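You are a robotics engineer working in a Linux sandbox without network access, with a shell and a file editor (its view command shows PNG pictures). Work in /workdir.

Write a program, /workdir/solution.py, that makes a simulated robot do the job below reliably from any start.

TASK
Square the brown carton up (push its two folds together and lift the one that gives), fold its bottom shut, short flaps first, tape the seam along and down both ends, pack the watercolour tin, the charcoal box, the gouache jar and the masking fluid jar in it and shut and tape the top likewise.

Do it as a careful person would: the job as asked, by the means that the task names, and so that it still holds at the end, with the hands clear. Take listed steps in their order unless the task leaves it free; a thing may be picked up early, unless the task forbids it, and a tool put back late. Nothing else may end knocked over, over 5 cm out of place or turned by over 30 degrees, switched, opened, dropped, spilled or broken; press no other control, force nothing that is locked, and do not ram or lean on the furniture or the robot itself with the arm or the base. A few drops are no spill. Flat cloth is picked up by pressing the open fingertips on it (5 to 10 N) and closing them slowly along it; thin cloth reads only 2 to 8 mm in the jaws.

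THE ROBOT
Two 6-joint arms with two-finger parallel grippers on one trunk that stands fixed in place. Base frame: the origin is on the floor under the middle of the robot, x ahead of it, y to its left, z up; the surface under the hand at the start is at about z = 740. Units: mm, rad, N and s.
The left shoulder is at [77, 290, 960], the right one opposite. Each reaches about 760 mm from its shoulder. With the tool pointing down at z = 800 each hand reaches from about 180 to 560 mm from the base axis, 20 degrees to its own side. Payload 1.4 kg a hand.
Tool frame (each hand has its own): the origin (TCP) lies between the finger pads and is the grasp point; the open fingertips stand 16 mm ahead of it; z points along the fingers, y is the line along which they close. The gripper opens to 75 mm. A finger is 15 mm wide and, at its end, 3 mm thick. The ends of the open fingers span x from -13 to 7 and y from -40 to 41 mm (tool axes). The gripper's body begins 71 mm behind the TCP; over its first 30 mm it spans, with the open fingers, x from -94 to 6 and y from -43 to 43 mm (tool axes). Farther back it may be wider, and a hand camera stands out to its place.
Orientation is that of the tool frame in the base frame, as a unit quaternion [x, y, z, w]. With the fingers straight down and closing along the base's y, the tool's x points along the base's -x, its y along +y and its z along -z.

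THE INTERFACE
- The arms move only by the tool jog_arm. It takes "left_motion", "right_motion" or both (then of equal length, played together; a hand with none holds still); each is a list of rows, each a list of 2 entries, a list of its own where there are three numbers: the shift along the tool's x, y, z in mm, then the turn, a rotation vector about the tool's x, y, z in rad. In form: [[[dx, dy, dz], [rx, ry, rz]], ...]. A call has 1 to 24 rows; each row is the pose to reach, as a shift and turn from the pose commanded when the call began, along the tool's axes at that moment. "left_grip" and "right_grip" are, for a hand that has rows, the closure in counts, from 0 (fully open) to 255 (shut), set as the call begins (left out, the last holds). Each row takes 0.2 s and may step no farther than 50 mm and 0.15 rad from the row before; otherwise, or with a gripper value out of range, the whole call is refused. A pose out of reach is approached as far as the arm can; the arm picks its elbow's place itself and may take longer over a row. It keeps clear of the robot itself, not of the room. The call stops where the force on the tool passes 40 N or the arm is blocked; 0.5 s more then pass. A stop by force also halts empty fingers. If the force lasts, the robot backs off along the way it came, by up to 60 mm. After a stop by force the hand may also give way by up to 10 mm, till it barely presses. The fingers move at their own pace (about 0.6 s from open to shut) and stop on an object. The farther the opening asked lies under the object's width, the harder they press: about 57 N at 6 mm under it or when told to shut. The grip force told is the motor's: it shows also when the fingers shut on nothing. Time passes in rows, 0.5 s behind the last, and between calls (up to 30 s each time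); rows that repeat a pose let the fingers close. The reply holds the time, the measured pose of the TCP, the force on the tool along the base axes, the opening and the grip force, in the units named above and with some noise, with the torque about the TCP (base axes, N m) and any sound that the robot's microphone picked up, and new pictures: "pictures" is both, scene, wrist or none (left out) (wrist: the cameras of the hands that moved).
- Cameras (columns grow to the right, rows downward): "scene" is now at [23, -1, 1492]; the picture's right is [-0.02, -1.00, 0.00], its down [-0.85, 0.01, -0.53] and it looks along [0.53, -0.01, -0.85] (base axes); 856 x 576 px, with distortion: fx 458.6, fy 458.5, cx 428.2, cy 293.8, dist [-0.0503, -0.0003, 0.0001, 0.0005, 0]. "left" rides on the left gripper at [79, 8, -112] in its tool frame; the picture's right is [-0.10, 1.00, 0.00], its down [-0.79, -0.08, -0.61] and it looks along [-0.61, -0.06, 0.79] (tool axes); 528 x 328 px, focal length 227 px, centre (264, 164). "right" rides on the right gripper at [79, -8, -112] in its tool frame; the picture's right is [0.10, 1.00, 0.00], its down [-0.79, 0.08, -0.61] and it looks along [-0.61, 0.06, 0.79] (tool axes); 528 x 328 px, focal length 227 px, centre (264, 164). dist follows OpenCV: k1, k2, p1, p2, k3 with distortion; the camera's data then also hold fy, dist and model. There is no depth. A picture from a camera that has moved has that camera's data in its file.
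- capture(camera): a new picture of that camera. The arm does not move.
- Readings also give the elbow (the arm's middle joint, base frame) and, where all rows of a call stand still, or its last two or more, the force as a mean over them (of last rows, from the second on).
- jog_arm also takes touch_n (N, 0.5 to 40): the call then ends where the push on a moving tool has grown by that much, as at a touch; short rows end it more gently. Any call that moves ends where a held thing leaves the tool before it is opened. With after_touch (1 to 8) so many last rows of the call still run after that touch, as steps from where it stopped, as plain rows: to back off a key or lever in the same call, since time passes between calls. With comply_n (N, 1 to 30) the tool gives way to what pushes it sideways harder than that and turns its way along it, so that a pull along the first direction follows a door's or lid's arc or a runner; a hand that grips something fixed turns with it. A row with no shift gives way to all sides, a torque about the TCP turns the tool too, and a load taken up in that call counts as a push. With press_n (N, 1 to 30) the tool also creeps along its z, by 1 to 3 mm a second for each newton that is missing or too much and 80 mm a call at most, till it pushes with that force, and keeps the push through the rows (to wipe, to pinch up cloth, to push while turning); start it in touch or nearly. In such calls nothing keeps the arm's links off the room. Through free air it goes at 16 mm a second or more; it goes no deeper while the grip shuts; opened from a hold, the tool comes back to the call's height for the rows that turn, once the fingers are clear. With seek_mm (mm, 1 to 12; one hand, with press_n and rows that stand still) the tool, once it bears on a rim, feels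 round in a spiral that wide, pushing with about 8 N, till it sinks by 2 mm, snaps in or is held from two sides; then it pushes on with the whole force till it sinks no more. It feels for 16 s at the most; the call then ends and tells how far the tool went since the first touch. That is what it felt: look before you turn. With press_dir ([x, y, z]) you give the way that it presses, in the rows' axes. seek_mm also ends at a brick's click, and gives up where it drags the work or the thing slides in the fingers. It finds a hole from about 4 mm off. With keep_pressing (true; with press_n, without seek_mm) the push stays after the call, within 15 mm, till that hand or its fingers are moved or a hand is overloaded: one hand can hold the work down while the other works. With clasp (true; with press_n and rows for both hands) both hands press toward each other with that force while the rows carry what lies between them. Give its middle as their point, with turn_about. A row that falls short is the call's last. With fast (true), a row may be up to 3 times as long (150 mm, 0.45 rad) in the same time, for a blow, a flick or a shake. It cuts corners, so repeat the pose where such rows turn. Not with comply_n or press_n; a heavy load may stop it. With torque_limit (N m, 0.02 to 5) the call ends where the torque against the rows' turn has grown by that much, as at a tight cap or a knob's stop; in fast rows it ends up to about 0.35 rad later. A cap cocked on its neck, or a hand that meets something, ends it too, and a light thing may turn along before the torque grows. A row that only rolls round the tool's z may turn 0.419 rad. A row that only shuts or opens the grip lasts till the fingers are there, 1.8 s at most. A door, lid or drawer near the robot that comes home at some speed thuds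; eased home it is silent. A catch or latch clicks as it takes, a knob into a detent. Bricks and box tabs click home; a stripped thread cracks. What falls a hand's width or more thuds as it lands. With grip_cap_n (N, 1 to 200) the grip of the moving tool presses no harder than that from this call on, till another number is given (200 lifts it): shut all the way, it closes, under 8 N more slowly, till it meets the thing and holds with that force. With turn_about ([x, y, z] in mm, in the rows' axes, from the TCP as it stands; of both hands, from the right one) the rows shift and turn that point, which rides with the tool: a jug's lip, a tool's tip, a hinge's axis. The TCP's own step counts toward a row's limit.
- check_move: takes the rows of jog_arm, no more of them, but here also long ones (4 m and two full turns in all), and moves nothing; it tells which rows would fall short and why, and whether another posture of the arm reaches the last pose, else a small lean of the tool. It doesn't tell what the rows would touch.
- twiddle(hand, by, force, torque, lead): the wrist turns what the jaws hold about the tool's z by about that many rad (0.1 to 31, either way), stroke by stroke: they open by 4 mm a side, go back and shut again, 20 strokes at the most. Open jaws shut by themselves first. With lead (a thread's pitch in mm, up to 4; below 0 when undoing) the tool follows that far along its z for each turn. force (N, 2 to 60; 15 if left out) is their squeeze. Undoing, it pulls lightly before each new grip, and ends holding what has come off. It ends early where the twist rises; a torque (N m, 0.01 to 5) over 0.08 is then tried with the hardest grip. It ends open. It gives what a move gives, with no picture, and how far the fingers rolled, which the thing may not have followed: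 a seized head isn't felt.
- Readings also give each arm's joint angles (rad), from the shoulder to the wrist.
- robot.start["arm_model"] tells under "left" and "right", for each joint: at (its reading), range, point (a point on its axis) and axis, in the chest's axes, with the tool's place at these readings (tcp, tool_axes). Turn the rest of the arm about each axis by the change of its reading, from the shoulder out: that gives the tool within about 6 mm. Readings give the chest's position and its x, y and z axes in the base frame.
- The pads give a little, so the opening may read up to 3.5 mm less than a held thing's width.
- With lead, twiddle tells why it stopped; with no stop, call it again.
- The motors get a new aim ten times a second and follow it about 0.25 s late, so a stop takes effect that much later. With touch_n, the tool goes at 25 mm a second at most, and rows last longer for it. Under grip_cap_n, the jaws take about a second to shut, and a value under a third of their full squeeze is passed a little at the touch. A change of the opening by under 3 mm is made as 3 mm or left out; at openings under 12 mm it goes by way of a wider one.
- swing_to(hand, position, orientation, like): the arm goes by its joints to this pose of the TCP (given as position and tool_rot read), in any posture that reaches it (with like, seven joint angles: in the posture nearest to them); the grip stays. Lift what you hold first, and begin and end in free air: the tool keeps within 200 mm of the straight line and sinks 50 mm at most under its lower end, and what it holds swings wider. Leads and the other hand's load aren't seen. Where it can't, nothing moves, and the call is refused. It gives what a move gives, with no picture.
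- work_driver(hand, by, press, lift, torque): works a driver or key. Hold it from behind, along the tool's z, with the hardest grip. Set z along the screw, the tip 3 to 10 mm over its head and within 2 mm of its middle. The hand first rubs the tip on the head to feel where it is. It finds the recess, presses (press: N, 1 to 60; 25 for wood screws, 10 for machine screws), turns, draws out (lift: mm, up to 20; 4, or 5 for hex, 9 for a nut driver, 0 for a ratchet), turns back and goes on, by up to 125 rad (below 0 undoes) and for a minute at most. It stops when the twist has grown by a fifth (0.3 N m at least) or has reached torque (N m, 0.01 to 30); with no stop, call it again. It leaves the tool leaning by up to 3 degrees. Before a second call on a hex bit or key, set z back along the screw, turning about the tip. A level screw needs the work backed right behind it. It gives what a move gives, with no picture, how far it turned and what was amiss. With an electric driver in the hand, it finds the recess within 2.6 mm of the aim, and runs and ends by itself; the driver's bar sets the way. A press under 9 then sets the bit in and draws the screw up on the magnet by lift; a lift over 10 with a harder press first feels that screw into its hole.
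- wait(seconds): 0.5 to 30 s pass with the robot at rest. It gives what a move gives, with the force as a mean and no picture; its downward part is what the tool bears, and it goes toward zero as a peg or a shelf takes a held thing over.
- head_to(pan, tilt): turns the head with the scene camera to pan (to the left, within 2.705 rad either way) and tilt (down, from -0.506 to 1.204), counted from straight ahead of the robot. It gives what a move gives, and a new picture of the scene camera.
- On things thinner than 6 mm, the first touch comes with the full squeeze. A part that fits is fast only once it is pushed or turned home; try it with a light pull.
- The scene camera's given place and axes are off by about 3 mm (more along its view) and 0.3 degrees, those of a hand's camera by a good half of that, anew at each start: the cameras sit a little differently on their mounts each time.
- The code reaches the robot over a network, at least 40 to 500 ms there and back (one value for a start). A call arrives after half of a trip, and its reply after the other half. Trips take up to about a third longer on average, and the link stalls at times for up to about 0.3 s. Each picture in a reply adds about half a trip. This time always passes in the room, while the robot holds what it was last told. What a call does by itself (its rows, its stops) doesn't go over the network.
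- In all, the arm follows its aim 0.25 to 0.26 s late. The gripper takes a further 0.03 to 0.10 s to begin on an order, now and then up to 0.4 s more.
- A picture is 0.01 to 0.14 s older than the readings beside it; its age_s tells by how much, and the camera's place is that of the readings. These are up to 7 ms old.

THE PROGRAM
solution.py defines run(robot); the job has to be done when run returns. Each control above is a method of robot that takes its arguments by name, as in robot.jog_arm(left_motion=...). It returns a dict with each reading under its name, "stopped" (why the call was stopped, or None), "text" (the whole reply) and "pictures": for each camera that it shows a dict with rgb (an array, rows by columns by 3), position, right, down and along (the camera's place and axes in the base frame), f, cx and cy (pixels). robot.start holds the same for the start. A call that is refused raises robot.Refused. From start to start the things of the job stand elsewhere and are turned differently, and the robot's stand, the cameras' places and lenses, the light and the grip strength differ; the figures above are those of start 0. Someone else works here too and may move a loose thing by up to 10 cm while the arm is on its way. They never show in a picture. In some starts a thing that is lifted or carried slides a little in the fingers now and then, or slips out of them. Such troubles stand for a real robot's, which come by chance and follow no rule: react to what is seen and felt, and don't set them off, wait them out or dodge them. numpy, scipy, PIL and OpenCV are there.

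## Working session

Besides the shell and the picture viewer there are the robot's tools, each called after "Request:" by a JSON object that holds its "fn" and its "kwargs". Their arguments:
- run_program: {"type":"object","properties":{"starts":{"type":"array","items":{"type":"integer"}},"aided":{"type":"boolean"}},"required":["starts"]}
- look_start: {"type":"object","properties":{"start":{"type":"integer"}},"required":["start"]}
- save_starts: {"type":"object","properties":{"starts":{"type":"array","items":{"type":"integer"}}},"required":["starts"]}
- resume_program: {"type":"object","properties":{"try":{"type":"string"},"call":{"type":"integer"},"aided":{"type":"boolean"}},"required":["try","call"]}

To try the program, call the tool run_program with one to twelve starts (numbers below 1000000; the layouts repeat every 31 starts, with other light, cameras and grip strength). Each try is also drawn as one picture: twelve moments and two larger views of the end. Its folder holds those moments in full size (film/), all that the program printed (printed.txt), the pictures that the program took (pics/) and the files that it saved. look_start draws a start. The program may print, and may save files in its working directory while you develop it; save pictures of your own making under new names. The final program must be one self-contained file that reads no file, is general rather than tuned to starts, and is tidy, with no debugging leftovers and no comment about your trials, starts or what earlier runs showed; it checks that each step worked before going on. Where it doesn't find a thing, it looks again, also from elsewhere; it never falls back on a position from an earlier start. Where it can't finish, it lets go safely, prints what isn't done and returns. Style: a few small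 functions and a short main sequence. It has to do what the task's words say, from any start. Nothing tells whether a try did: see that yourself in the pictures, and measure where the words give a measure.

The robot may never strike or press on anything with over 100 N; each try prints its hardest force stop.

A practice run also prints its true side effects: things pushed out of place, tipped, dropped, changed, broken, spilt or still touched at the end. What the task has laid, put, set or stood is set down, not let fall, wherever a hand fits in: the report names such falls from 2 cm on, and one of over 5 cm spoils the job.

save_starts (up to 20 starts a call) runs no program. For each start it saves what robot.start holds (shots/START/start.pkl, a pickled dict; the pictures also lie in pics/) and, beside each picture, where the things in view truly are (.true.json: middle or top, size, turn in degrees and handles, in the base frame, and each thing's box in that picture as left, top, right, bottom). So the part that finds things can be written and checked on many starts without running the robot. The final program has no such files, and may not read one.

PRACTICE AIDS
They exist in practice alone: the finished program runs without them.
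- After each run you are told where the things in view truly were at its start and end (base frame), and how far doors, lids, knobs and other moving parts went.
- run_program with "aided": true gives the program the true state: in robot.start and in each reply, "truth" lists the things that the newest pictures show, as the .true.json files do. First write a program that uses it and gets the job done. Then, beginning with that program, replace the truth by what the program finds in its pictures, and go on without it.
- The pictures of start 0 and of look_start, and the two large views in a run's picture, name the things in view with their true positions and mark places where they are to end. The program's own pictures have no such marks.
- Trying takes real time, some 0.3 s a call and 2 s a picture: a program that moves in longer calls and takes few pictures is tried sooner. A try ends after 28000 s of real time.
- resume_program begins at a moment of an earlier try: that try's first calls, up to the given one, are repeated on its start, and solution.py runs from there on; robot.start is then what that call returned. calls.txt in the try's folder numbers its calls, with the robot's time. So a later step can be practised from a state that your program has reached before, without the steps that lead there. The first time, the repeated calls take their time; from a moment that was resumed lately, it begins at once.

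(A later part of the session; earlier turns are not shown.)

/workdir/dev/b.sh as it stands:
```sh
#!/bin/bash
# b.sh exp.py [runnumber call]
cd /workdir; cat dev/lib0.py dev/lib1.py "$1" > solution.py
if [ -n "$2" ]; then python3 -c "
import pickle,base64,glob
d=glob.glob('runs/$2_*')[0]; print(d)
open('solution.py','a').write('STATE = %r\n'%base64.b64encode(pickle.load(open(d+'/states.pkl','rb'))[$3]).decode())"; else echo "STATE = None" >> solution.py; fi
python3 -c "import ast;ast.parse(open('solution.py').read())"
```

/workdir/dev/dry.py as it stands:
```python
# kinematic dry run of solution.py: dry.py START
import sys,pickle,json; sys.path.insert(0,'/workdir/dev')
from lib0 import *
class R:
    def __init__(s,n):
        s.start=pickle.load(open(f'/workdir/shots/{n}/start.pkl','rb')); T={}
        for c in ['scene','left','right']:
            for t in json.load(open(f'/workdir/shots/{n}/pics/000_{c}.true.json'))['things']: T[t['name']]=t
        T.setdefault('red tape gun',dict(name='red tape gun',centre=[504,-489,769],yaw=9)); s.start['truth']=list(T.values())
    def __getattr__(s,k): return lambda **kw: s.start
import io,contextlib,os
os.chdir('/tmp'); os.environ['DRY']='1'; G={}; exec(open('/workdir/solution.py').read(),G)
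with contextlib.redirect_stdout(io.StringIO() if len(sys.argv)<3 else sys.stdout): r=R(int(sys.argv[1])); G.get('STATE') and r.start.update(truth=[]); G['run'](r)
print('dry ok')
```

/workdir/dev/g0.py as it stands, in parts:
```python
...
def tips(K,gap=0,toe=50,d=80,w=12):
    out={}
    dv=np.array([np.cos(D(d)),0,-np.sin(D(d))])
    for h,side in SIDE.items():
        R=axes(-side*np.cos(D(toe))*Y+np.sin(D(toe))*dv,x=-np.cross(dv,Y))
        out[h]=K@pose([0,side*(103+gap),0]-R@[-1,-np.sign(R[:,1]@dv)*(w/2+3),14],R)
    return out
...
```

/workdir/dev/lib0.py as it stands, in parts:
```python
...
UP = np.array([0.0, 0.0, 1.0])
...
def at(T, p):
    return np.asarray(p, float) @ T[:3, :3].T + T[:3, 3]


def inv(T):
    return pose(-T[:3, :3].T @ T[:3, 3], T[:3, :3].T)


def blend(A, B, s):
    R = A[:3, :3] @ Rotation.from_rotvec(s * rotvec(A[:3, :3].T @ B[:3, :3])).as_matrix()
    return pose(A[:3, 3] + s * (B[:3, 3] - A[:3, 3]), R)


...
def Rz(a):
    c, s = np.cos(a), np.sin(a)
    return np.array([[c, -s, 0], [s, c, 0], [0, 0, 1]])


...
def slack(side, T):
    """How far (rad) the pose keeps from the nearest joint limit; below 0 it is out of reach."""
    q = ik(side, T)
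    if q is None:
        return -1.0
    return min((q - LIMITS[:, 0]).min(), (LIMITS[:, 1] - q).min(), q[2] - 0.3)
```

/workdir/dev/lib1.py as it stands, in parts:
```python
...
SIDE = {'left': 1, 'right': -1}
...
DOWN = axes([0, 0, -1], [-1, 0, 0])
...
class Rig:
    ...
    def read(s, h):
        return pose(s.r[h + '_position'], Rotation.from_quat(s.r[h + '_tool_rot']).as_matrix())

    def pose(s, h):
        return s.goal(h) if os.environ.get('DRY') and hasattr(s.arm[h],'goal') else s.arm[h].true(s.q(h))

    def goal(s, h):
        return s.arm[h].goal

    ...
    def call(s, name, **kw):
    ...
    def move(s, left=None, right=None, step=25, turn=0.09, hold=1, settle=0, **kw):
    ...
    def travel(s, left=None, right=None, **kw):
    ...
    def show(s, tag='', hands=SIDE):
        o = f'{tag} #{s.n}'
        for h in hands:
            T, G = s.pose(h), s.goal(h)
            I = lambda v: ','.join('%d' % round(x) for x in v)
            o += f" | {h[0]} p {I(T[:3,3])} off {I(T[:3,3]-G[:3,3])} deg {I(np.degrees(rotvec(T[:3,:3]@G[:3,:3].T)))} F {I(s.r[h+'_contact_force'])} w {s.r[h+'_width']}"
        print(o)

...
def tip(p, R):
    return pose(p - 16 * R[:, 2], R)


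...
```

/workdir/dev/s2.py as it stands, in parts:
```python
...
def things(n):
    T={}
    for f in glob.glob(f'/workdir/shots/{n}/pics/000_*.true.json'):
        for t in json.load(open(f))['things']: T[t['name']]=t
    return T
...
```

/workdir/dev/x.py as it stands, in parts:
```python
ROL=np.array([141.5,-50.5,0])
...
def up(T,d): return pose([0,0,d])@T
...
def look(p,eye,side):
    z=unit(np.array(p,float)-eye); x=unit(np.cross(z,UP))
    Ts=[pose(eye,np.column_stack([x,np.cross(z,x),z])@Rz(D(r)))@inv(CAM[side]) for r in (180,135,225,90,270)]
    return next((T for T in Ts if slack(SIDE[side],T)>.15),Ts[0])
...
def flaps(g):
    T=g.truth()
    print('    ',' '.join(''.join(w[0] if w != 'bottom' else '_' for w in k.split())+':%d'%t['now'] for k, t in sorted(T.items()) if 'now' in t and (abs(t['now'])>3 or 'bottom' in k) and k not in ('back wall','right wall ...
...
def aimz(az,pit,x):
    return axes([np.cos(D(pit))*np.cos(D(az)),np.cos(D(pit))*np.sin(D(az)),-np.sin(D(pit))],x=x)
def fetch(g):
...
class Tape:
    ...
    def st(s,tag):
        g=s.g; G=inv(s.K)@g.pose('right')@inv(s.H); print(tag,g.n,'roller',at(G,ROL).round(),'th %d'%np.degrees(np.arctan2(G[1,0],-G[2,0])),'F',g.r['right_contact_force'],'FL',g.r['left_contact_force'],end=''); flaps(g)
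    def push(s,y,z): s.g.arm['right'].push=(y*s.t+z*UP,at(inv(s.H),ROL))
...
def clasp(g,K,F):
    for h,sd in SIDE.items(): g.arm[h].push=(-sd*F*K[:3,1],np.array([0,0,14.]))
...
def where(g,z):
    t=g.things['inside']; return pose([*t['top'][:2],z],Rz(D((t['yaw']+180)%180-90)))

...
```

```bash
cd /workdir/dev; cat > s14.py <<'E'
from col import *
D=np.radians; X,Y=np.eye(3)[:2]; SIDE={'left':1,'right':-1}
exec(open('g0.py').read())
for z in (875,810):
  for cx,cy in ((420,-70),(460,-90)):
   for yaw in (0,55):
    K=pose([cx,cy,z],Rz(D(yaw)))
    for toe in (48,56,62):
        print(z,cx,cy,yaw,toe,*['%d: %.1f,%.1f '%(d,slack(1,tips(K,12,toe,d)['left']),slack(-1,tips(K,12,toe,d)['right'])) for d in (10,20,30,40,55,70,90)])
E
time python3 s14.py
```

```text
875 420 -70 0 48 10: 0.1,0.1  20: 0.4,0.3  30: 0.5,0.4  40: 0.7,0.6  55: 0.9,0.8  70: 1.0,0.8  90: 0.8,0.6 
875 420 -70 0 56 10: 0.1,0.0  20: 0.4,0.3  30: 0.5,0.4  40: 0.7,0.5  55: 0.9,0.8  70: 1.1,0.9  90: 0.8,0.6 
875 420 -70 0 62 10: 0.1,0.0  20: 0.4,0.2  30: 0.5,0.4  40: 0.7,0.5  55: 0.9,0.8  70: 1.2,1.0  90: 0.7,0.6 
875 420 -70 55 48 10: 0.1,-1.0  20: 0.2,-1.0  30: 0.4,-1.0  40: 0.5,-1.0  55: 0.5,-1.0  70: 0.4,-1.0  90: 0.3,-1.0 
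875 420 -70 55 56 10: -0.1,0.1  20: 0.2,0.3  30: 0.3,0.4  40: 0.3,0.2  55: 0.4,-1.0  70: 0.4,-1.0  90: 0.3,-1.0 
875 420 -70 55 62 10: -0.5,0.1  20: -0.1,0.3  30: 0.1,0.4  40: 0.2,0.5  55: 0.3,0.1  70: 0.3,-1.0  90: 0.3,-1.0 
875 460 -90 0 48 10: 0.2,0.2  20: 0.5,0.5  30: 0.7,0.6  40: 0.8,0.7  55: 1.1,0.8  70: 1.0,0.8  90: 0.8,0.4 
875 460 -90 0 56 10: 0.2,0.2  20: 0.6,0.4  30: 0.7,0.6  40: 0.9,0.7  55: 1.1,0.9  70: 1.1,0.9  90: 0.6,0.4 
875 460 -90 0 62 10: 0.3,0.1  20: 0.6,0.4  30: 0.7,0.5  40: 0.9,0.7  55: 1.1,1.0  70: 1.1,0.9  90: 0.5,0.4 
875 460 -90 55 48 10: 0.2,-1.0  20: 0.3,-1.0  30: 0.4,-1.0  40: 0.6,-1.0  55: 0.6,-1.0  70: 0.5,-1.0  90: 0.4,-1.0 
875 460 -90 55 56 10: 0.1,-0.1  20: 0.3,0.0  30: 0.4,-1.0  40: 0.5,-1.0  55: 0.5,-1.0  70: 0.4,-1.0  90: 0.4,-1.0 
875 460 -90 55 62 10: -0.2,0.1  20: 0.1,0.3  30: 0.3,0.4  40: 0.3,0.2  55: 0.4,-1.0  70: 0.4,-1.0  90: 0.4,-1.0 
810 420 -70 0 48 10: -0.2,-0.3  20: 0.1,0.1  30: 0.4,0.4  40: 0.6,0.5  55: 0.8,0.7  70: 1.0,0.8  90: 0.8,0.8 
810 420 -70 0 56 10: -0.2,-0.4  20: 0.1,0.1  30: 0.5,0.4  40: 0.6,0.5  55: 0.8,0.7  70: 1.0,0.9  90: 1.0,0.8 
810 420 -70 0 62 10: -0.2,-0.4  20: 0.2,0.0  30: 0.5,0.3  40: 0.6,0.4  55: 0.8,0.7  70: 1.1,1.0  90: 0.9,0.8 
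810 420 -70 55 48 10: 0.1,-1.0  20: 0.2,-0.2  30: 0.4,-0.1  40: 0.5,-1.0  55: 0.5,-1.0  70: 0.4,-1.0  90: 0.3,-1.0 
810 420 -70 55 56 10: -0.1,0.1  20: 0.2,0.3  30: 0.3,0.4  40: 0.3,0.4  55: 0.4,0.0  70: 0.4,-1.0  90: 0.3,-1.0 
810 420 -70 55 62 10: -0.5,0.1  20: -0.1,0.3  30: 0.1,0.4  40: 0.2,0.6  55: 0.3,0.4  70: 0.3,-1.0  90: 0.3,-1.0 
810 460 -90 0 48 10: -0.0,-0.1  20: 0.2,0.3  30: 0.5,0.6  40: 0.8,0.7  55: 1.0,0.8  70: 1.0,0.8  90: 0.8,0.6 
810 460 -90 0 56 10: -0.0,-0.2  20: 0.3,0.2  30: 0.6,0.5  40: 0.8,0.7  55: 1.0,0.9  70: 1.1,0.9  90: 0.8,0.6 
810 460 -90 0 62 10: -0.0,-0.2  20: 0.3,0.2  30: 0.6,0.5  40: 0.8,0.6  55: 1.0,0.9  70: 1.2,1.0  90: 0.8,0.6 
810 460 -90 55 48 10: 0.2,-1.0  20: 0.3,-1.0  30: 0.4,-1.0  40: 0.6,-1.0  55: 0.6,-1.0  70: 0.5,-1.0  90: 0.4,-1.0 
810 460 -90 55 56 10: 0.1,0.1  20: 0.3,0.2  30: 0.4,0.1  40: 0.5,-1.0  55: 0.5,-1.0  70: 0.4,-1.0  90: 0.4,-1.0 
810 460 -90 55 62 10: -0.2,0.1  20: 0.1,0.3  30: 0.3,0.4  40: 0.3,0.4  55: 0.4,-1.0  70: 0.4,-1.0  90: 0.4,-1.0 
real	0m0.369s
user	0m0.519s
sys	0m0.027s
```

```bash
cd /workdir/dev; cat >> g0.py <<'E'
def slide(g,A,B,z,sa=((48,45),(52,40)),sb=((48,45),(58,28)),F=7,lift=4):
    A,B=up(A,z),up(B,z); sa,sb=np.array(sa),np.array(sb)
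    def P(s,gap=0,l=0): return {h:tips(up(blend(A,B,s),l),gap,*(sa+(sb-sa)*s)[i])[h] for i,h in enumerate(SIDE)}
    g.travel(**P(0,45,70),left_grip=214,right_grip=214); g.move(**P(0,12),settle=1); g.move(**P(0,-1),step=4)
    clasp(g,A,F); g.move(**P(0),hold=2)
    for s in np.linspace(0,1,7)[1:]: clasp(g,blend(A,B,s),F); g.move(**P(s,0,lift),step=15)
    g.move(**P(1,0,-1),step=8); clasp(g,B,0); g.move(**P(1,22),pictures='scene'); flaps(g)
    g.move(**{h:g.goal(h)@pose([0,0,-70]) for h in SIDE})
E
cat > e31.py <<'E'

def main(g):
    for h in SIDE: g.arm[h].push=None
    g.move(**{h:pose([-sd*15,sd*10,70])@g.goal(h) for h,sd in SIDE.items()},step=12)
    g.move(**{h:pose([-sd*15,sd*120,0])@g.goal(h) for h,sd in SIDE.items()},pictures='scene'); flaps(g)
    g.things['inside']=dict(top=[420,-70,0],yaw=-35)
    slide(g,pose([424,-92,740],Rz(D(-9))),pose([420,-70,740],Rz(D(55))),135)
    K=where(g,914)
    g.travel(left=pose([330,220,1000],DOWN),right=pose([380,-400,950],DOWN))
    fetch(g); flaps(g)
    R=K[:3,:3]@aimz(-90,45,-UP)
    def L(z,y=70): return pose(at(K,[0,y,z])-R@[7,0,16],R)
    g.travel(left=L(100),left_grip=0); g.move(left=L(75),settle=1,pictures='both'); flaps(g)
    for z,F,w in ((45,1,75),(30,5,70),(15,8,60),(0,12,50)):
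        g.arm['left'].push=(-F*UP,np.array([7,0,16.]))
        g.move(left=L(z),left_grip=int(255*(1-w/75)),step=8)
    g.call('capture',camera='scene'); flaps(g); K=where(g,914); g.mem['K']=K
    T=Tape(g,K); P,st,push=T.P,T.st,T.push
    g.travel(right=[up(g.goal('right'),30),P(-170,0,10)]); g.move(right=P(-135,-45,10),settle=1,pictures='scene'); st('near')
    g.move(right=P(-116,-45,10),step=6)
    push(5,0); g.move(right=P(-115,-45,10),step=6,hold=4); st('press')
    push(5,2); g.move(right=P(-115,-20,10),step=5); st('up')
    g.move(right=P(-115,0,10),step=5); st('up')
    push(4,-3); g.move(right=P(-111,9,5),step=5)
    push(1,-5); g.move(right=P(-100,12,0),step=5,pictures='scene'); st('corner')
    g.move(right=P(-60,12,-5),step=6); st('top')
    g.move(right=P(-15,12,-10),step=6,pictures='scene'); st('top')
    g.arm['left'].push=None; g.move(left=L(25))
    R2=K[:3,:3]@aimz(-150,45,Y); L2=lambda z,x=52,y=20: tip(at(K,[x,y,z]),R2)
    g.move(left=L2(40,60,70),left_grip=255); g.move(left=L2(15),settle=1); g.move(left=L2(0),step=6)
    g.arm['left'].push=(-12*UP,np.array([0,0,16.])); g.move(left=L2(0),hold=2,pictures='both'); g.show('held'); st('held')
    push(0,-4)
    for y,th in ((20,-20),(50,-30),(75,-42),(97,-52)):
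        g.move(right=P(y,12,th),step=6,turn=.05); st(y)
    for y,z,th,fy,fz in ((108,8,-53,-1,-3),(112,0,-53,-3,-2),(112,-10,-53,-4,0),(112,-30,-53,-4,0),(112,-50,-53,-4,0),(112,-75,-53,-4,0),(112,-75,-45,-4,0),(112,-75,-35,-4,0),(112,-75,-25,-4,0),(112,-75,-15,-4,0)):
        push(fy,fz); g.move(right=P(y,z,th),step=5,turn=.05,pictures='scene' if z in (0,-50) else None); st((y,z))
        if 'snap' in g.r.get('heard',''): break
    push(0,0); g.move(right=[P(135,-70,-35),P(140,50,-25),P(-200,80,0)],step=25,pictures='scene'); st('away')
    g.arm['left'].push=None; g.move(left=L2(60),pictures='scene'); flaps(g)
E
cat g0.py e31.py > x.py; ./b.sh dev/x.py 039 120; python3 dry.py 1 v | grep -E "ERR|ok|Err"
```

```text
runs/039_start1
ERR right out of reach [ 531.2 -220.1  905.3] [-0.1  1.1  0.8  1.6  0.4 -1.6] ['slide(g,pose([424,-92,740],Rz(D(-9))),pose([420,-70,740],Rz(D(55))),135)', 'g.move(**{h:g.goal(h)@pose([0,0,-70]) for h in SIDE})']
dry ok
```

```bash
cd /workdir/dev; sed -i 's|g.move(\*\*{h:g.goal(h)@pose(\[0,0,-70\]) for h in SIDE})|g.move(**{h:pose([0,0,25])@g.goal(h)@pose([0,0,-25]) for h in SIDE})|' g0.py; sed -i 's|g.travel(left=pose(\[330,220,1000\],DOWN),right=pose(\[380,-400,950\],DOWN))|g.move(right=pose([-20,-70,30])@g.goal("right"),left=up(g.goal("left"),60)); g.travel(left=pose([330,220,1000],DOWN),right=pose([380,-400,950],DOWN))|' e31.py; cat g0.py e31.py > x.py; ./b.sh dev/x.py 039 120; python3 dry.py 1 v | grep -E "ERR|ok|Err"
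```

```text
runs/039_start1
ERR right out of reach [ 521.  -213.8  927.4] [-0.1  1.   0.9  1.6  0.4 -1.6] ['g.move(right=pose([-20,-70,30])@g.goal("right"),left=up(g.goal("left"),60)); g.travel(left=pose([330,220,1000]', 'rows[h] += [s.arm[h].aim(blend(w[i], w[i + 1], j / k)) for j in range(1, k + 1)]']
dry ok
```

```bash
cd /workdir/dev; sed -i 's|    g.move(\*\*{h:pose(\[0,0,25\])@g.goal(h)@pose(\[0,0,-25\]) for h in SIDE})||' g0.py; sed -i 's|g.move(right=pose(\[-20,-70,30\])@g.goal("right"),left=up(g.goal("left"),60)); |g.travel(right=pose([480,-300,950],aimz(40,50,-UP)),left=pose([-20,40,70])@g.goal("left")); |' e31.py; cat g0.py e31.py > x.py; ./b.sh dev/x.py 039 120; python3 dry.py 1 v | grep -E "ERR|ok|Err"
```

```text
runs/039_start1
dry ok
```

Request:
{"fn": "resume_program", "kwargs": {"try": "039_start1", "call": 120, "aided": true}}

```text
start 1: the program ran to its end; ended at 383 s after 78 calls; force stops 0; side effects: kit gun is still touched; picture: runs/056_start1/film.png
truly, at the start (base frame, mm): brown carton middle [402.0, -53.0, 742.0], turned -97.0 degrees; watercolour tin middle [436.0, 133.0, 751.0], turned 90.0 degrees; brown carton inside top [358.0, -48.0, 813.0], turned -97.0 degrees; charcoal box middle [624.0, 222.0, 753.0], turned 26.0 degrees; gouache jar middle [421.0, 218.0, 761.0], turned 131.0 degrees; masking fluid jar middle [577.0, 105.0, 761.0], turned -72.0 degrees; brown carton back bottom flap middle [300.0, -182.0, 751.0], turned to 0.0 degrees (shut 90.0, open 0.0); brown carton front bottom flap middle [317.0, -43.0, 742.0], turned to 0.0 degrees (shut 90.0, open 0.0); brown carton left bottom flap middle [324.0, -14.0, 748.0], turned to 0.0 degrees (shut 90.0, open 0.0); brown carton back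 wall middle [386.0, -192.0, 751.0], turned to 178.0 degrees (shut 90.0, open 0.0); brown carton left wall middle [406.0, -23.0, 748.0], turned to 2.0 degrees (shut 90.0, open 0.0); brown carton left top flap middle [488.0, -33.0, 748.0], turned to 0.0 degrees (shut 90.0, open 0.0); brown carton back top flap middle [472.0, -202.0, 751.0], turned to 0.0 degrees (shut 90.0, open 0.0); brown carton front top flap middle [488.0, -63.0, 742.0], turned to 0.0 degrees (shut 90.0, open 0.0)
truly, at the end (base frame, mm): brown carton middle [378.0, -135.0, 861.0], turned -33.0 degrees; watercolour tin middle [437.0, 135.0, 751.0], turned 90.0 degrees; brown carton inside top [417.0, -74.0, 906.0], turned -33.0 degrees; charcoal box middle [624.0, 222.0, 753.0], turned 26.0 degrees; gouache jar middle [421.0, 218.0, 761.0], turned 131.0 degrees; masking fluid jar middle [577.0, 105.0, 761.0], turned -72.0 degrees; red tape gun middle [617.0, -215.0, 1129.0], turned -134.0 degrees; brown carton back bottom flap middle [438.0, -45.0, 912.0], turned to 90.3 degrees (shut 90.0, open 0.0); brown carton left bottom flap middle [361.0, -39.0, 908.0], turned to 90.0 degrees (shut 90.0, open 0.0); brown carton front bottom flap middle [397.0, -104.0, 912.0], turned to 90.3 degrees (shut 90.0, open 0.0); brown carton back wall middle [457.0, -14.0, 861.0], turned to 90.8 degrees (shut 90.0, open 0.0); brown carton right bottom flap middle [473.0, -110.0, 908.0], turned to 90.0 degrees (shut 90.0, open 0.0); brown carton left wall middle [332.0, -20.0, 861.0], turned to 89.2 degrees (shut 90.0, open 0.0); brown carton right wall middle [503.0, -129.0, 861.0], turned to 89.2 degrees (shut 90.0, open 0.0); brown carton back top flap middle [457.0, -14.0, 775.0], turned to -0.3 degrees (shut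 90.0, open 0.0); brown carton left top flap middle [332.0, -20.0, 779.0], turned to 0.9 degrees (shut 90.0, open 0.0)
truly, parts that move: brown carton back bottom flap turns from 90 (shut) to 0 (open) degrees: 0 at the start, 0 to 90.3 on the way, 90.3 at the end; brown carton front bottom flap turns from 90 (shut) to 0 (open) degrees: 0 at the start, 0 to 90.4 on the way, 90.3 at the end; brown carton left bottom flap turns from 90 (shut) to 0 (open) degrees: 0 at the start, 0 to 90 on the way, 90 at the end; brown carton back wall turns from 90 (shut) to 0 (open) degrees: 178 at the start, 90.8 to 178 on the way, 90.8 at the end; brown carton left wall turns from 90 (shut) to 0 (open) degrees: 2 at the start, 2 to 89.3 on the way, 89.2 at the end; brown carton left top flap turns from 90 (shut) to 0 (open) degrees: 0 at the start, 0 to 1 on the way, 0.9 at the end; brown carton back top flap turns from 90 (shut) to 0 (open) degrees: 0 at the start, -0.8 to 1.2 on the way, -0.3 at the end; brown carton front top flap turns from 90 (shut) to 0 (open) degrees: 0 at the start, -1.1 to 1.7 on the way, 1.2 at the end
_f:90 lw:89 r_f:90 [[417.0, -74.0, 906.0], -33.0] 90 []
20 182 roller [-3. 21. 12.] th -19 F [2.4, 0.2, 2.3] FL [-0.1, 0.9, 14.0]     b_f:90 f_f:90 l_f:90 lw:89 r_f:90 [[416.0, -74.0, 906.0], -33.0] 90 ['rip']
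50 183 roller [-3. 47. 13.] th -30 F [0.4, 0.8, 2.2] FL [0.2, 2.2, 14.6]     b_f:90 f_f:90 l_f:90 lw:89 r_f:90 [[416.0, -75.0, 906.0], -33.0] 90 ['rip, rip']
75 184 roller [-1. 71. 13.] th -42 F [0.3, 0.3, 2.2] FL [-0.7, 1.8, 14.1]     b_f:90 f_f:90 l_f:90 lw:89 r_f:90 [[416.0, -75.0, 906.0], -33.0] 90 ['rip']
97 185 roller [-3. 90. 12.] th -53 F [1.5, 0.3, 2.0] FL [-0.1, 2.1, 14.1]     b_f:90 f_f:90 l_f:90 lw:89 r_f:90 [[416.0, -75.0, 906.0], -33.0] 90 ['rip']
(108, 8) 186 roller [-7. 94. 12.] th -55 F [1.4, -1.3, 0.9] FL [0.3, 1.6, 14.8]     b_f:90 f_f:90 l_f:90 lw:89 r_f:90 [[416.0, -75.0, 906.0], -33.0] 90 []
(112, 0) 187 roller [-11.  89.  13.] th -56 F [0.1, 0.2, 1.2] FL [0.7, 1.1, 14.7]     b_f:90 f_f:90 l_f:90 lw:89 r_f:90 [[416.0, -75.0, 906.0], -33.0] 90 []
(112, -10) 188 roller [-19.  78.  13.] th -59 F [0.5, 0.8, 1.2] FL [0.1, 1.6, 14.0]     b_f:90 f_f:90 l_f:90 lw:89 r_f:90 [[416.0, -75.0, 906.0], -33.0] 90 []
(112, -30) 189 roller [-18.  70.  11.] th -62 F [-1.1, 0.6, 4.5] FL [1.0, 1.0, 13.8]     b_f:90 f_f:90 l_f:90 lw:89 r_f:90 [[416.0, -75.0, 906.0], -33.0] 90 []
(112, -50) 190 roller [-16.  64.   9.] th -64 F [-0.6, 0.4, 8.2] FL [-0.3, 1.5, 15.3]     b_f:90 f_f:90 l_f:90 lw:89 r_f:90 [[416.0, -75.0, 906.0], -33.0] 90 []
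(112, -75) 191 roller [-12.  61.   1.] th -67 F [-1.2, -0.4, 10.8] FL [0.2, 1.7, 13.6]     b_f:90 f_f:90 l_f:90 lw:89 r_f:90 [[416.0, -75.0, 906.0], -33.0] 90 []
(112, -75) 192 roller [-8. 49.  3.] th -58 F [-1.1, -0.3, 6.9] FL [-0.3, 1.8, 15.1]     b_f:90 f_f:90 l_f:90 lw:89 r_f:90 [[416.0, -75.0, 906.0], -33.0] 90 []
(112, -75) 193 roller [ 7. 42.  6.] th -47 F [0.0, 0.5, 6.1] FL [0.1, 2.6, 15.9]     b_f:90 f_f:90 l_f:90 lw:89 r_f:90 [[416.0, -75.0, 906.0], -33.0] 90 ['rip']
(112, -75) 194 roller [28. 42. 11.] th -36 F [-0.9, -1.5, 4.0] FL [0.2, 2.0, 14.7]     b_f:90 f_f:90 l_f:90 lw:89 r_f:90 [[416.0, -75.0, 906.0], -33.0] 90 []
(112, -75) 195 roller [40. 38. 14.] th -27 F [-1.5, -3.0, 5.4] FL [0.4, 2.8, 15.9]     b_f:90 f_f:90 l_f:90 lw:89 r_f:90 [[417.0, -74.0, 906.0], -33.0] 90 []
away 197 roller [  -6. -203.   70.] th 0 F [-3.2, -0.1, -6.4] FL [-0.4, 1.7, 14.5]     b_f:90 f_f:90 l_f:90 lw:89 r_f:90 [[417.0, -74.0, 906.0], -33.0] 90 []
     b_f:90 f_f:90 l_f:90 lw:89 r_f:90 [[417.0, -74.0, 906.0], -33.0] 90 []
```

```bash
cd /workdir/dev; cut -c1-150 ../runs/056_start1/printed.txt | head -24; cat > e32.py <<'E'

def main(g):
    K=g.mem['K']; T=Tape(g,K); P,st,push=T.P,T.st,T.push
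    def now(): return at(inv(K)@g.pose('right')@inv(T.H),ROL)
    def path(s):
        if s<102: return np.array([0,s,12.]),Y,-UP
        a=min((s-102)/12,np.pi/2); n=np.array([0,np.sin(a),np.cos(a)]); t=np.array([0,np.cos(a),-np.sin(a)])
        return np.array([0,102,0])+12*n+t*max(0,s-102-6*np.pi),t,-n
    def progress(p):
        S=np.arange(-100,220.); return S[np.argmin([np.linalg.norm(path(s)[0][1:]-p[1:]) for s in S])]
    Ft,Fx=1.5,0
    for i in range(30):
        s0=progress(now())
        if s0>195: break
        s=min(s0+(25 if s0<60 or s0>125 else 10),198); p,t,n=path(s); n=path((s0+s)/2)[2]
        g.arm['right'].push=(K[:3,:3]@(4*n+Ft*t+Fx*X),at(inv(T.H),ROL))
        g.move(right=P(p[1],p[2],np.interp(s,[0,95],[-10,-52])),step=6,turn=.05)
        e=p-now(); Ft=np.clip(Ft+.06*e@t,-2,6); Fx+=.08*e[0]
        print('%d %.1f %.1f'%(s,Ft,Fx),now().round(),g.r.get('heard'),end=' | ')
    g.call('capture',camera='scene'); z=now()[2]
    for th in (-45,-35,-25,-15,-5):
        g.move(right=P(114,z,th),step=5,turn=.05); st(th)
        if 'snap' in g.r.get('heard',''): break
    push(0,0); g.move(right=[P(135,-70,-35),P(140,50,-25),P(-200,80,0)],step=25,pictures='scene'); st('away')
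    g.arm['left'].push=None; g.move(left=up(g.goal('left'),60),pictures='scene'); flaps(g)
    g.travel(left=look(at(K,[0,100,-30]),at(K,[90,260,60]),'left'),pictures='both')
E
cat g0.py e32.py > x.py; ./b.sh dev/x.py 056 182; python3 dry.py 1 v | grep -E "ERR|ok|Err" | cut -c1-300
```

```text
     b_f:49 f_f:49 l_f:87 lw:89 r_f:87 [[423.0, -92.0, 906.0], -99.0] 90 []
     b_f:49 f_f:48 l_f:87 lw:89 r_f:87 [[417.0, -72.0, 906.0], -32.0] 90 []
   gun {'name': 'red tape gun', 'centre': [504.0, -489.0, 769.0], 'size': [307.0, 125.0, 58.0], 'yaw': 9.0, 'tilt': 0, 'foot_top_z': [740.0, 798.0], '
   gun {'name': 'red tape gun', 'centre': [446.0, -416.0, 769.0], 'size': [307.0, 125.0, 58.0], 'yaw': 70.0, 'tilt': 0, 'foot_top_z': [740.0, 798.0], 
   gun {'name': 'red tape gun', 'centre': [443.0, -415.0, 769.0], 'size': [307.0, 125.0, 58.0], 'yaw': 70.0, 'tilt': 0, 'foot_top_z': [740.0, 799.0], 
[[  1.   -0.    0.3 -47.6]
 [ -0.   -1.   -0.  -20.8]
 [  0.3   0.   -1.   -4.5]
 [  0.    0.    0.    1. ]]
lift #155 | r p 447,-469,910 off 1,-2,-4 deg 0,0,0 F 1,-1,-4 w 21.8
   gun {'name': 'red tape gun', 'centre': [443.0, -417.0, 914.0], 'size': [307.0, 125.0, 58.0], 'yaw': 70.0, 'tilt': 1, 'foot_top_z': [883.0, 945.0], 
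     b_f:49 l_f:87 lw:89 [[417.0, -72.0, 906.0], -32.0] 90 []
     b_f:49 f_f:48 l_f:87 lw:89 r_f:87 [[417.0, -72.0, 906.0], -32.0] 90 []
     b_f:88 f_f:90 l_f:90 lw:89 r_f:90 [[417.0, -73.0, 906.0], -33.0] 90 []
near 167 roller [  -0. -135.  -43.] th 9 F [-0.1, -0.5, -6.0] FL [-4.2, 3.1, 17.7]     b_f:88 f_f:90 l_f:90 lw:89 r_f:90 [[417.0, -73.0, 906.0], -33.0
press 169 roller [   1. -118.  -47.] th 9 F [6.7, -2.9, -4.4] FL [-4.6, 3.4, 18.3]     b_f:88 f_f:90 l_f:90 lw:89 r_f:90 [[417.0, -73.0, 906.0], -33.0
up 170 roller [   2. -118.  -19.] th 9 F [5.3, -3.0, -5.5] FL [-5.1, 3.5, 18.5]     b_f:88 f_f:90 l_f:90 lw:89 r_f:90 [[417.0, -73.0, 906.0], -33.0] 9
up 171 roller [ -6. -48.  19.] th 20 F [0.8, 0.7, -3.7] FL [-3.4, 2.6, 17.2]     b_f:89 f_f:90 l_f:90 lw:89 r_f:90 [[417.0, -73.0, 906.0], -33.0] 90 [
corner 173 roller [-12. -57.  10.] th 7 F [1.4, -1.5, 3.5] FL [-3.2, 2.8, 16.2]     b_f:90 f_f:90 l_f:90 lw:89 r_f:90 [[416.0, -74.0, 906.0], -33.0] 9
top 174 roller [ -3. -45.  10.] th -2 F [2.0, 0.7, 3.8] FL [-3.5, 3.3, 16.5]     b_f:90 f_f:90 l_f:90 lw:89 r_f:90 [[416.0, -74.0, 906.0], -33.0] 90 [
top 175 roller [-3. -5. 10.] th -8 F [1.5, 0.2, 3.7] FL [-3.9, 3.5, 17.6]     b_f:90 f_f:90 l_f:90 lw:89 r_f:90 [[416.0, -75.0, 906.0], -33.0] 90 ['ri
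held #181 | l p 427,-8,923 off -2,0,-2 deg 1,0,0 F 0,2,14 w 0.0 | r p 424,-76,1116 off -5,0,-1 deg 1,1,1 F 2,-1,3 w 21.8
held 181 roller [-3. -5. 11.] th -8 F [1.6, -0.7, 3.3] FL [-0.3, 2.4, 14.1]     b_f:90 f_f:90 l_f:90 lw:89 r_f:90 [[417.0, -74.0, 906.0], -33.0] 90 []
20 182 roller [-3. 21. 12.] th -19 F [2.4, 0.2, 2.3] FL [-0.1, 0.9, 14.0]     b_f:90 f_f:90 l_f:90 lw:89 r_f:90 [[416.0, -74.0, 906.0], -33.0] 90 ['ri
runs/056_start1
dry ok
```

Request:
{"fn": "resume_program", "kwargs": {"try": "056_start1", "call": 182, "aided": true}}

```text
start 1: the program ran to its end; ended at 377 s after 14 calls; force stops 0; side effects: kit gun is still touched; picture: runs/057_start1/film.png
truly, at the start (base frame, mm): brown carton middle [402.0, -53.0, 742.0], turned -97.0 degrees; watercolour tin middle [436.0, 133.0, 751.0], turned 90.0 degrees; brown carton inside top [358.0, -48.0, 813.0], turned -97.0 degrees; charcoal box middle [624.0, 222.0, 753.0], turned 26.0 degrees; gouache jar middle [421.0, 218.0, 761.0], turned 131.0 degrees; masking fluid jar middle [577.0, 105.0, 761.0], turned -72.0 degrees; brown carton back bottom flap middle [300.0, -182.0, 751.0], turned to 0.0 degrees (shut 90.0, open 0.0); brown carton front bottom flap middle [317.0, -43.0, 742.0], turned to 0.0 degrees (shut 90.0, open 0.0); brown carton left bottom flap middle [324.0, -14.0, 748.0], turned to 0.0 degrees (shut 90.0, open 0.0); brown carton back wall middle [386.0, -192.0, 751.0], turned to 178.0 degrees (shut 90.0, open 0.0); brown carton left wall middle [406.0, -23.0, 748.0], turned to 2.0 degrees (shut 90.0, open 0.0); brown carton left top flap middle [488.0, -33.0, 748.0], turned to 0.0 degrees (shut 90.0, open 0.0); brown carton back top flap middle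 [472.0, -202.0, 751.0], turned to 0.0 degrees (shut 90.0, open 0.0); brown carton front top flap middle [488.0, -63.0, 742.0], turned to 0.0 degrees (shut 90.0, open 0.0)
truly, at the end (base frame, mm): brown carton middle [378.0, -133.0, 861.0], turned -32.0 degrees; watercolour tin middle [437.0, 135.0, 751.0], turned 90.0 degrees; brown carton inside top [416.0, -73.0, 906.0], turned -32.0 degrees; charcoal box middle [624.0, 222.0, 753.0], turned 26.0 degrees; gouache jar middle [421.0, 218.0, 761.0], turned 131.0 degrees; masking fluid jar middle [577.0, 105.0, 761.0], turned -72.0 degrees; red tape gun middle [619.0, -215.0, 1126.0], turned 179.0 degrees; brown carton left wall middle [331.0, -19.0, 861.0], turned to 89.2 degrees (shut 90.0, open 0.0); brown carton left bottom flap middle [361.0, -38.0, 908.0], turned to 90.0 degrees (shut 90.0, open 0.0); brown carton left top flap middle [332.0, -19.0, 779.0], turned to 0.9 degrees (shut 90.0, open 0.0); brown carton back bottom flap middle [437.0, -43.0, 912.0], turned to 90.3 degrees (shut 90.0, open 0.0); brown carton back wall middle [456.0, -13.0, 861.0], turned to 90.8 degrees (shut 90.0, open 0.0); brown carton front bottom flap middle [397.0, -103.0, 912.0], turned to 90.3 degrees (shut 90.0, open 0.0); brown carton back top flap middle [456.0, -13.0, 775.0], turned to -0.3 degrees (shut 90.0, open 0.0); brown carton right bottom flap middle [473.0, -108.0, 908.0], turned to 90.0 degrees (shut 90.0, open 0.0); brown carton front top flap middle [378.0, -133.0, 775.0], turned to 1.2 degrees (shut 90.0, open 0.0)
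truly, parts that move: brown carton back bottom flap turns from 90 (shut) to 0 (open) degrees: 0 at the start, 0 to 90.3 on the way, 90.3 at the end; brown carton front bottom flap turns from 90 (shut) to 0 (open) degrees: 0 at the start, 0 to 90.4 on the way, 90.3 at the end; brown carton left bottom flap turns from 90 (shut) to 0 (open) degrees: 0 at the start, 0 to 90 on the way, 90 at the end; brown carton back wall turns from 90 (shut) to 0 (open) degrees: 178 at the start, 90.8 to 178 on the way, 90.8 at the end; brown carton left wall turns from 90 (shut) to 0 (open) degrees: 2 at the start, 2 to 89.3 on the way, 89.2 at the end; brown carton left top flap turns from 90 (shut) to 0 (open) degrees: 0 at the start, 0 to 1 on the way, 0.9 at the end; brown carton back top flap turns from 90 (shut) to 0 (open) degrees: 0 at the start, -0.3 to 0 on the way, -0.3 at the end; brown carton front top flap turns from 90 (shut) to 0 (open) degrees: 0 at the start, -1.1 to 2 on the way, 1.2 at the end
46 0.8 -0.3 [ 4. 58. 13.] rip | 83 0.7 -0.4 [ 1. 84. 12.] rip, rip | 94 0.8 -0.3 [-1. 92. 13.] None | 102 -0.0 -0.1 [ -3. 116.  -9.] None | 155 -0.6 0.6 [ -9. 109. -44.] rip | 190 -0.9 1.0 [ -5. 109. -74.] None | 198 -1.0 1.3 [ -4. 109. -78.] None | -45 191 roller [  2. 108. -71.] th -45 F [-3.4, 2.0, -5.9] FL [-0.1, 2.5, 15.5]     b_f:90 f_f:90 l_f:90 lw:89 r_f:90 [[416.0, -75.0, 906.0], -33.0] 90 []
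-35 192 roller [ 14. 110. -57.] th -36 F [-4.1, 2.2, -3.7] FL [0.9, 2.3, 13.9]     b_f:90 f_f:90 l_f:90 lw:89 r_f:90 [[416.0, -75.0, 906.0], -33.0] 90 ['snap']
away 194 roller [  -6. -201.   73.] th 1 F [0.3, 0.0, -3.4] FL [0.7, 1.4, 14.3]     b_f:90 f_f:90 l_f:90 lw:89 r_f:90 [[416.0, -75.0, 906.0], -33.0] 90 []
     b_f:90 f_f:90 l_f:90 lw:89 r_f:90 [[416.0, -73.0, 906.0], -32.0] 90 []
```

```bash
cd /workdir/dev; ls ../runs/057_start1/pics | grep png; rm -f a.png; python3 sheet.py a.png 2 1 0 $(ls ../runs/057_start1/pics/*.png | tail -4) 2>&1 | tail -2; cat sheet.py
```

```text
242_scene.png
246_scene.png
247_scene.png
248_left.png
248_scene.png
       ~~~^^^
IndexError: tuple index out of range
import sys,glob,os
from PIL import Image,ImageDraw
# usage: sheet.py out cols scale crop(l,t,r,b or -) files...
out,cols,sc,crop=sys.argv[1],int(sys.argv[2]),float(sys.argv[3]),sys.argv[4]
ims=[]
for f in sys.argv[5:]:
    im=Image.open(f).convert('RGB')
    if crop!='-' and not ('scene' not in f and 'film' not in f and im.size[0]==528 and crop.startswith('s')): im=im.crop(tuple(map(int,crop.lstrip('s').split(','))))
    im=im.resize((int(im.size[0]*sc),int(im.size[1]*sc)),Image.LANCZOS)
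    d=ImageDraw.Draw(im); d.rectangle((0,0,90,12),fill='black'); d.text((1,0),os.path.basename(f)[:-4],fill='yellow'); ims.append(im)
w=max(i.size[0] for i in ims);h=max(i.size[1] for i in ims)
W=Image.new('RGB',(w*min(cols,len(ims)),h*((len(ims)+cols-1)//cols)))
for i,im in enumerate(ims): W.paste(im,(i%cols*w,i//cols*h))
W.save(out)
```

```bash
cd /workdir/dev; rm -f a.png; P=../runs/057_start1/pics; python3 sheet.py a.png 2 1.3 s250,150,650,450 $P/242_scene.png $P/247_scene.png $P/248_scene.png $P/248_left.png
```

```text
(no output)
```

View /workdir/dev/a.png

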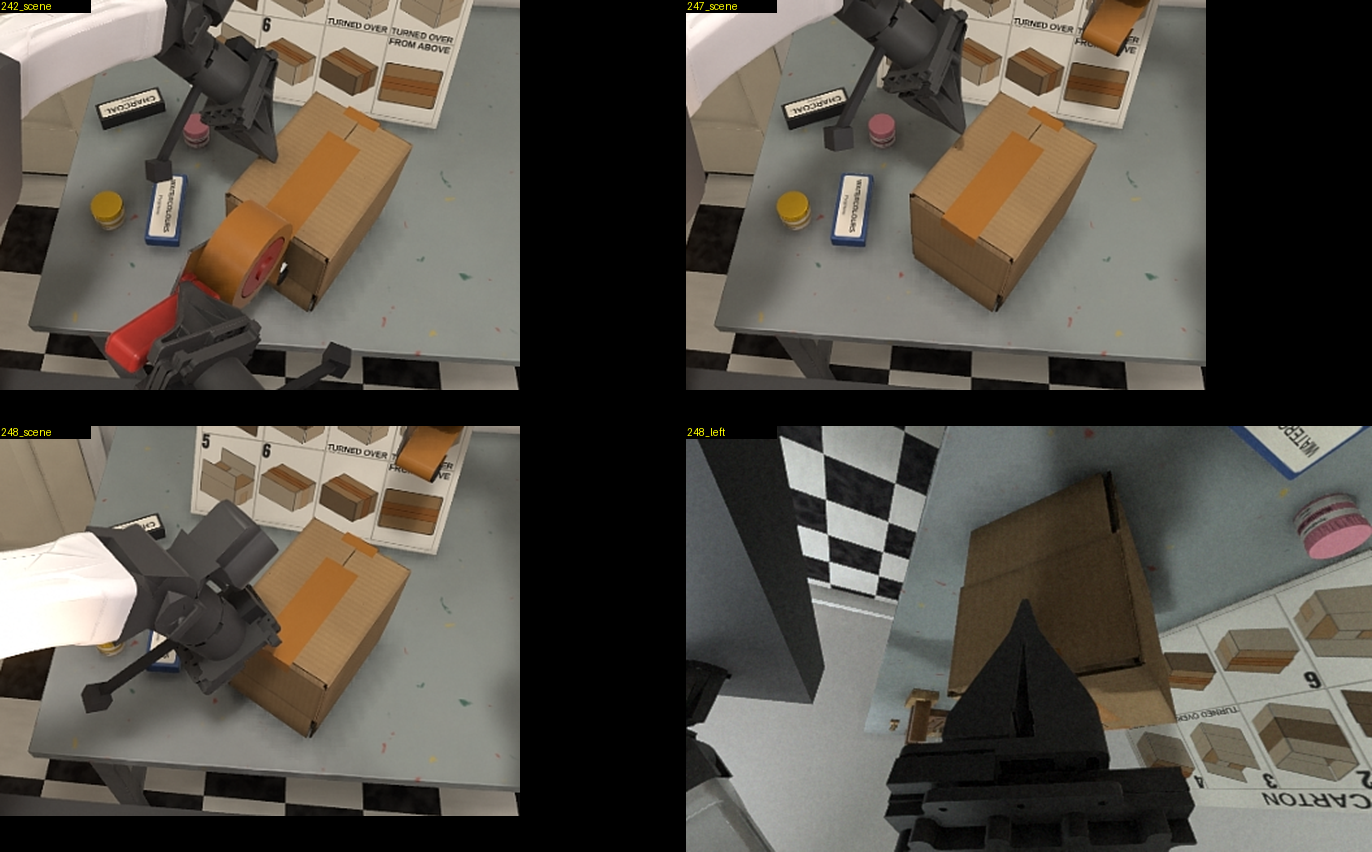

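```bash
cd /workdir/dev; cat > e33.py <<'E'

def main(g):
    K=g.mem['K']; T=Tape(g,K); P,st,push=T.P,T.st,T.push
    def now(): return at(inv(K)@g.pose('right')@inv(T.H),ROL)
    def go(y,z,th,fy,fz,**kw):
        push(fy,fz); g.move(right=P(y,z,th),step=5,turn=.05,**kw); print((y,z),now().round(),(K[:3,:3].T@g.r['right_contact_force']).round(),g.r.get('heard'))
    for y,th in ((50,-30),(75,-45),(90,-56)): go(y,12,th,.5,-3)
    y=90
    while now()[2]>8 and y<135: y+=4; go(y,12,-56,.5,-1.5)
    go(y,-1,-56,0,0); go(112,-3,-56,-1,0); go(112,-3,-56,-4,0,hold=3)
    for z in (-10,-20,-30,-45,-60,-75): go(112,z,-56,-4,0)
    go(135,-75,-56,0,0); g.move(right=[P(140,50,-25),P(-100,80,0)],step=25,pictures='scene')
E
cat g0.py e33.py > x.py; ./b.sh dev/x.py 056 182; python3 dry.py 1 v | grep -E "ERR|ok|Err" | cut -c1-300
```

```text
runs/056_start1
dry ok
```

Request:
{"fn": "resume_program", "kwargs": {"try": "056_start1", "call": 182, "aided": true}}

```text
start 1: the program ran to its end; ended at 379 s after 17 calls; force stops 0; side effects: kit carton back bottom is still touched; kit gun is still touched; picture: runs/058_start1/film.png
truly, at the start (base frame, mm): brown carton middle [402.0, -53.0, 742.0], turned -97.0 degrees; watercolour tin middle [436.0, 133.0, 751.0], turned 90.0 degrees; brown carton inside top [358.0, -48.0, 813.0], turned -97.0 degrees; charcoal box middle [624.0, 222.0, 753.0], turned 26.0 degrees; gouache jar middle [421.0, 218.0, 761.0], turned 131.0 degrees; masking fluid jar middle [577.0, 105.0, 761.0], turned -72.0 degrees; brown carton back bottom flap middle [300.0, -182.0, 751.0], turned to 0.0 degrees (shut 90.0, open 0.0); brown carton front bottom flap middle [317.0, -43.0, 742.0], turned to 0.0 degrees (shut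 90.0, open 0.0); brown carton left bottom flap middle [324.0, -14.0, 748.0], turned to 0.0 degrees (shut 90.0, open 0.0); brown carton back wall middle [386.0, -192.0, 751.0], turned to 178.0 degrees (shut 90.0, open 0.0); brown carton left wall middle [406.0, -23.0, 748.0], turned to 2.0 degrees (shut 90.0, open 0.0); brown carton left top flap middle [488.0, -33.0, 748.0], turned to 0.0 degrees (shut 90.0, open 0.0); brown carton back top flap middle [472.0, -202.0, 751.0], turned to 0.0 degrees (shut 90.0, open 0.0); brown carton front top flap middle [488.0, -63.0, 742.0], turned to 0.0 degrees (shut 90.0, open 0.0)
truly, at the end (base frame, mm): brown carton middle [378.0, -136.0, 861.0], turned -33.0 degrees; watercolour tin middle [437.0, 135.0, 751.0], turned 90.0 degrees; brown carton inside top [416.0, -75.0, 906.0], turned -33.0 degrees; charcoal box middle [624.0, 222.0, 753.0], turned 26.0 degrees; gouache jar middle [421.0, 218.0, 761.0], turned 131.0 degrees; masking fluid jar middle [577.0, 105.0, 761.0], turned -72.0 degrees; brown carton back bottom flap middle [437.0, -45.0, 912.0], turned to 90.3 degrees (shut 90.0, open 0.0); brown carton left bottom flap middle [361.0, -40.0, 908.0], turned to 90.0 degrees (shut 90.0, open 0.0); brown carton back wall middle [457.0, -15.0, 861.0], turned to 90.8 degrees (shut 90.0, open 0.0); red tape gun middle [533.0, -161.0, 1124.0], turned -176.0 degrees; brown carton front bottom flap middle [397.0, -105.0, 912.0], turned to 90.2 degrees (shut 90.0, open 0.0); brown carton left wall middle [331.0, -21.0, 861.0], turned to 89.2 degrees (shut 90.0, open 0.0); brown carton right bottom flap middle [473.0, -111.0, 908.0], turned to 90.0 degrees (shut 90.0, open 0.0); brown carton back top flap middle [457.0,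 -15.0, 775.0], turned to -1.0 degrees (shut 90.0, open 0.0); brown carton left top flap middle [332.0, -21.0, 779.0], turned to 0.9 degrees (shut 90.0, open 0.0); brown carton front top flap middle [378.0, -135.0, 775.0], turned to 1.9 degrees (shut 90.0, open 0.0)
truly, parts that move: brown carton back bottom flap turns from 90 (shut) to 0 (open) degrees: 0 at the start, 0 to 90.3 on the way, 90.3 at the end; brown carton front bottom flap turns from 90 (shut) to 0 (open) degrees: 0 at the start, 0 to 90.3 on the way, 90.2 at the end; brown carton left bottom flap turns from 90 (shut) to 0 (open) degrees: 0 at the start, 0 to 90 on the way, 90 at the end; brown carton back wall turns from 90 (shut) to 0 (open) degrees: 178 at the start, 90.8 to 178 on the way, 90.8 at the end; brown carton left wall turns from 90 (shut) to 0 (open) degrees: 2 at the start, 2 to 89.2 on the way, 89.2 at the end; brown carton left top flap turns from 90 (shut) to 0 (open) degrees: 0 at the start, 0 to 1 on the way, 0.9 at the end; brown carton back top flap turns from 90 (shut) to 0 (open) degrees: 0 at the start, -1 to 0 on the way, -1 at the end; brown carton front top flap turns from 90 (shut) to 0 (open) degrees: 0 at the start, 0 to 1.9 on the way, 1.9 at the end
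(50, 12) [-1. 53. 13.] [ 2. -1.  2.] rip, rip
(75, 12) [ 2. 75. 13.] [-1. -1.  1.] rip
(90, 12) [-1. 89. 12.] [-1. -1.  1.] rip
(94, 12) [-1. 93. 13.] [-2. -1. -2.] None
(98, 12) [-0. 97. 13.] [-2. -0. -1.] None
(102, 12) [  1. 112.  -1.] [-1. -1. -4.] None
(102, -1) [ -0. 110. -14.] [ 0.  1. -4.] None
(112, -3) [ -4. 113. -14.] [-2. -1. -5.] None
(112, -3) [ -6. 109. -14.] [-1.  0. -4.] None
(112, -10) [ -6. 109. -19.] [ 1.  3. -3.] None
(112, -20) [ -7. 109. -27.] [-0.  4. -2.] rip
(112, -30) [ -7. 108. -36.] [ 1.  3. -2.] None
(112, -45) [ -7. 109. -52.] [ 0.  4. -2.] None
(112, -60) [ -7. 109. -66.] [-1.  2. -1.] None
(112, -75) [ -7. 109. -82.] [ 0.  3. -2.] None
(135, -75) [ -1. 135. -81.] [-1. -1. -4.] None
```

```bash
cd /workdir/dev; rm -f a.png; P=../runs/058_start1/pics; python3 sheet.py a.png 2 2 s330,200,600,420 $(ls $P/*scene.png | tail -1)
```

```text
(no output)
```

View /workdir/dev/a.png

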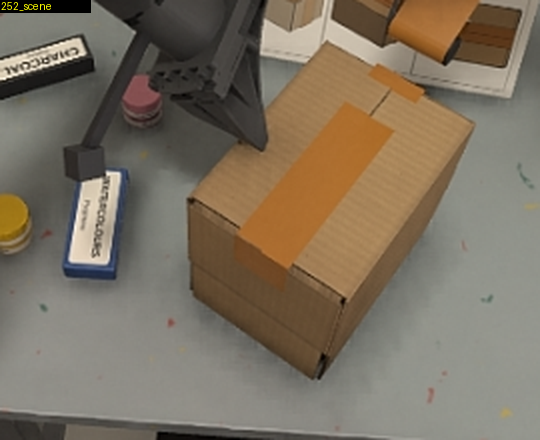

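```bash
cd /workdir/dev; cat > e34.py <<'E'

def main(g):
    K=g.mem['K']; T=Tape(g,K); P,st,push=T.P,T.st,T.push
    def now(): return at(inv(K)@g.pose('right')@inv(T.H),ROL)
    def go(y,z,th,fy,fz,**kw):
        push(fy,fz); g.move(right=P(y,z,th),step=5,turn=.05,**kw); print((y,z,th),now().round(),(K[:3,:3].T@g.r['right_contact_force']).round(),g.r.get('heard'))
    for th in range(-50,0,5):
        go(112,-77,th,-3,0)
        if 'snap' in g.r.get('heard',''): break
    go(135,-75,-45,0,0); g.move(right=[P(140,50,-25),P(-100,80,0)],step=25,pictures='scene')
    # second pass over the gap
    g.move(right=P(-50,25,0)); go(-50,12,0,0,-4); go(-75,12,0,0,-4); go(-95,12,0,0,-3);  g.move(right=P(-100,80,0),step=25,pictures='scene')
    go(-100,25,0,0,0); go(-98,12,0,0,-4); go(-75,12,0,0,-4); go(-50,12,0,0,-4); push(0,0); g.move(right=P(-100,80,0),step=25,pictures='scene')
E
cat g0.py e34.py > x.py; ./b.sh dev/x.py 058 197; python3 dry.py 1 v | grep -E "ERR|ok|Err" | cut -c1-300; tail -3 ../runs/058_start1/calls.txt | cut -c1-100
```

```text
runs/058_start1
dry ok
197 371.6 s jog_arm
198 373.6 s jog_arm
199 378.8 s jog_arm
```

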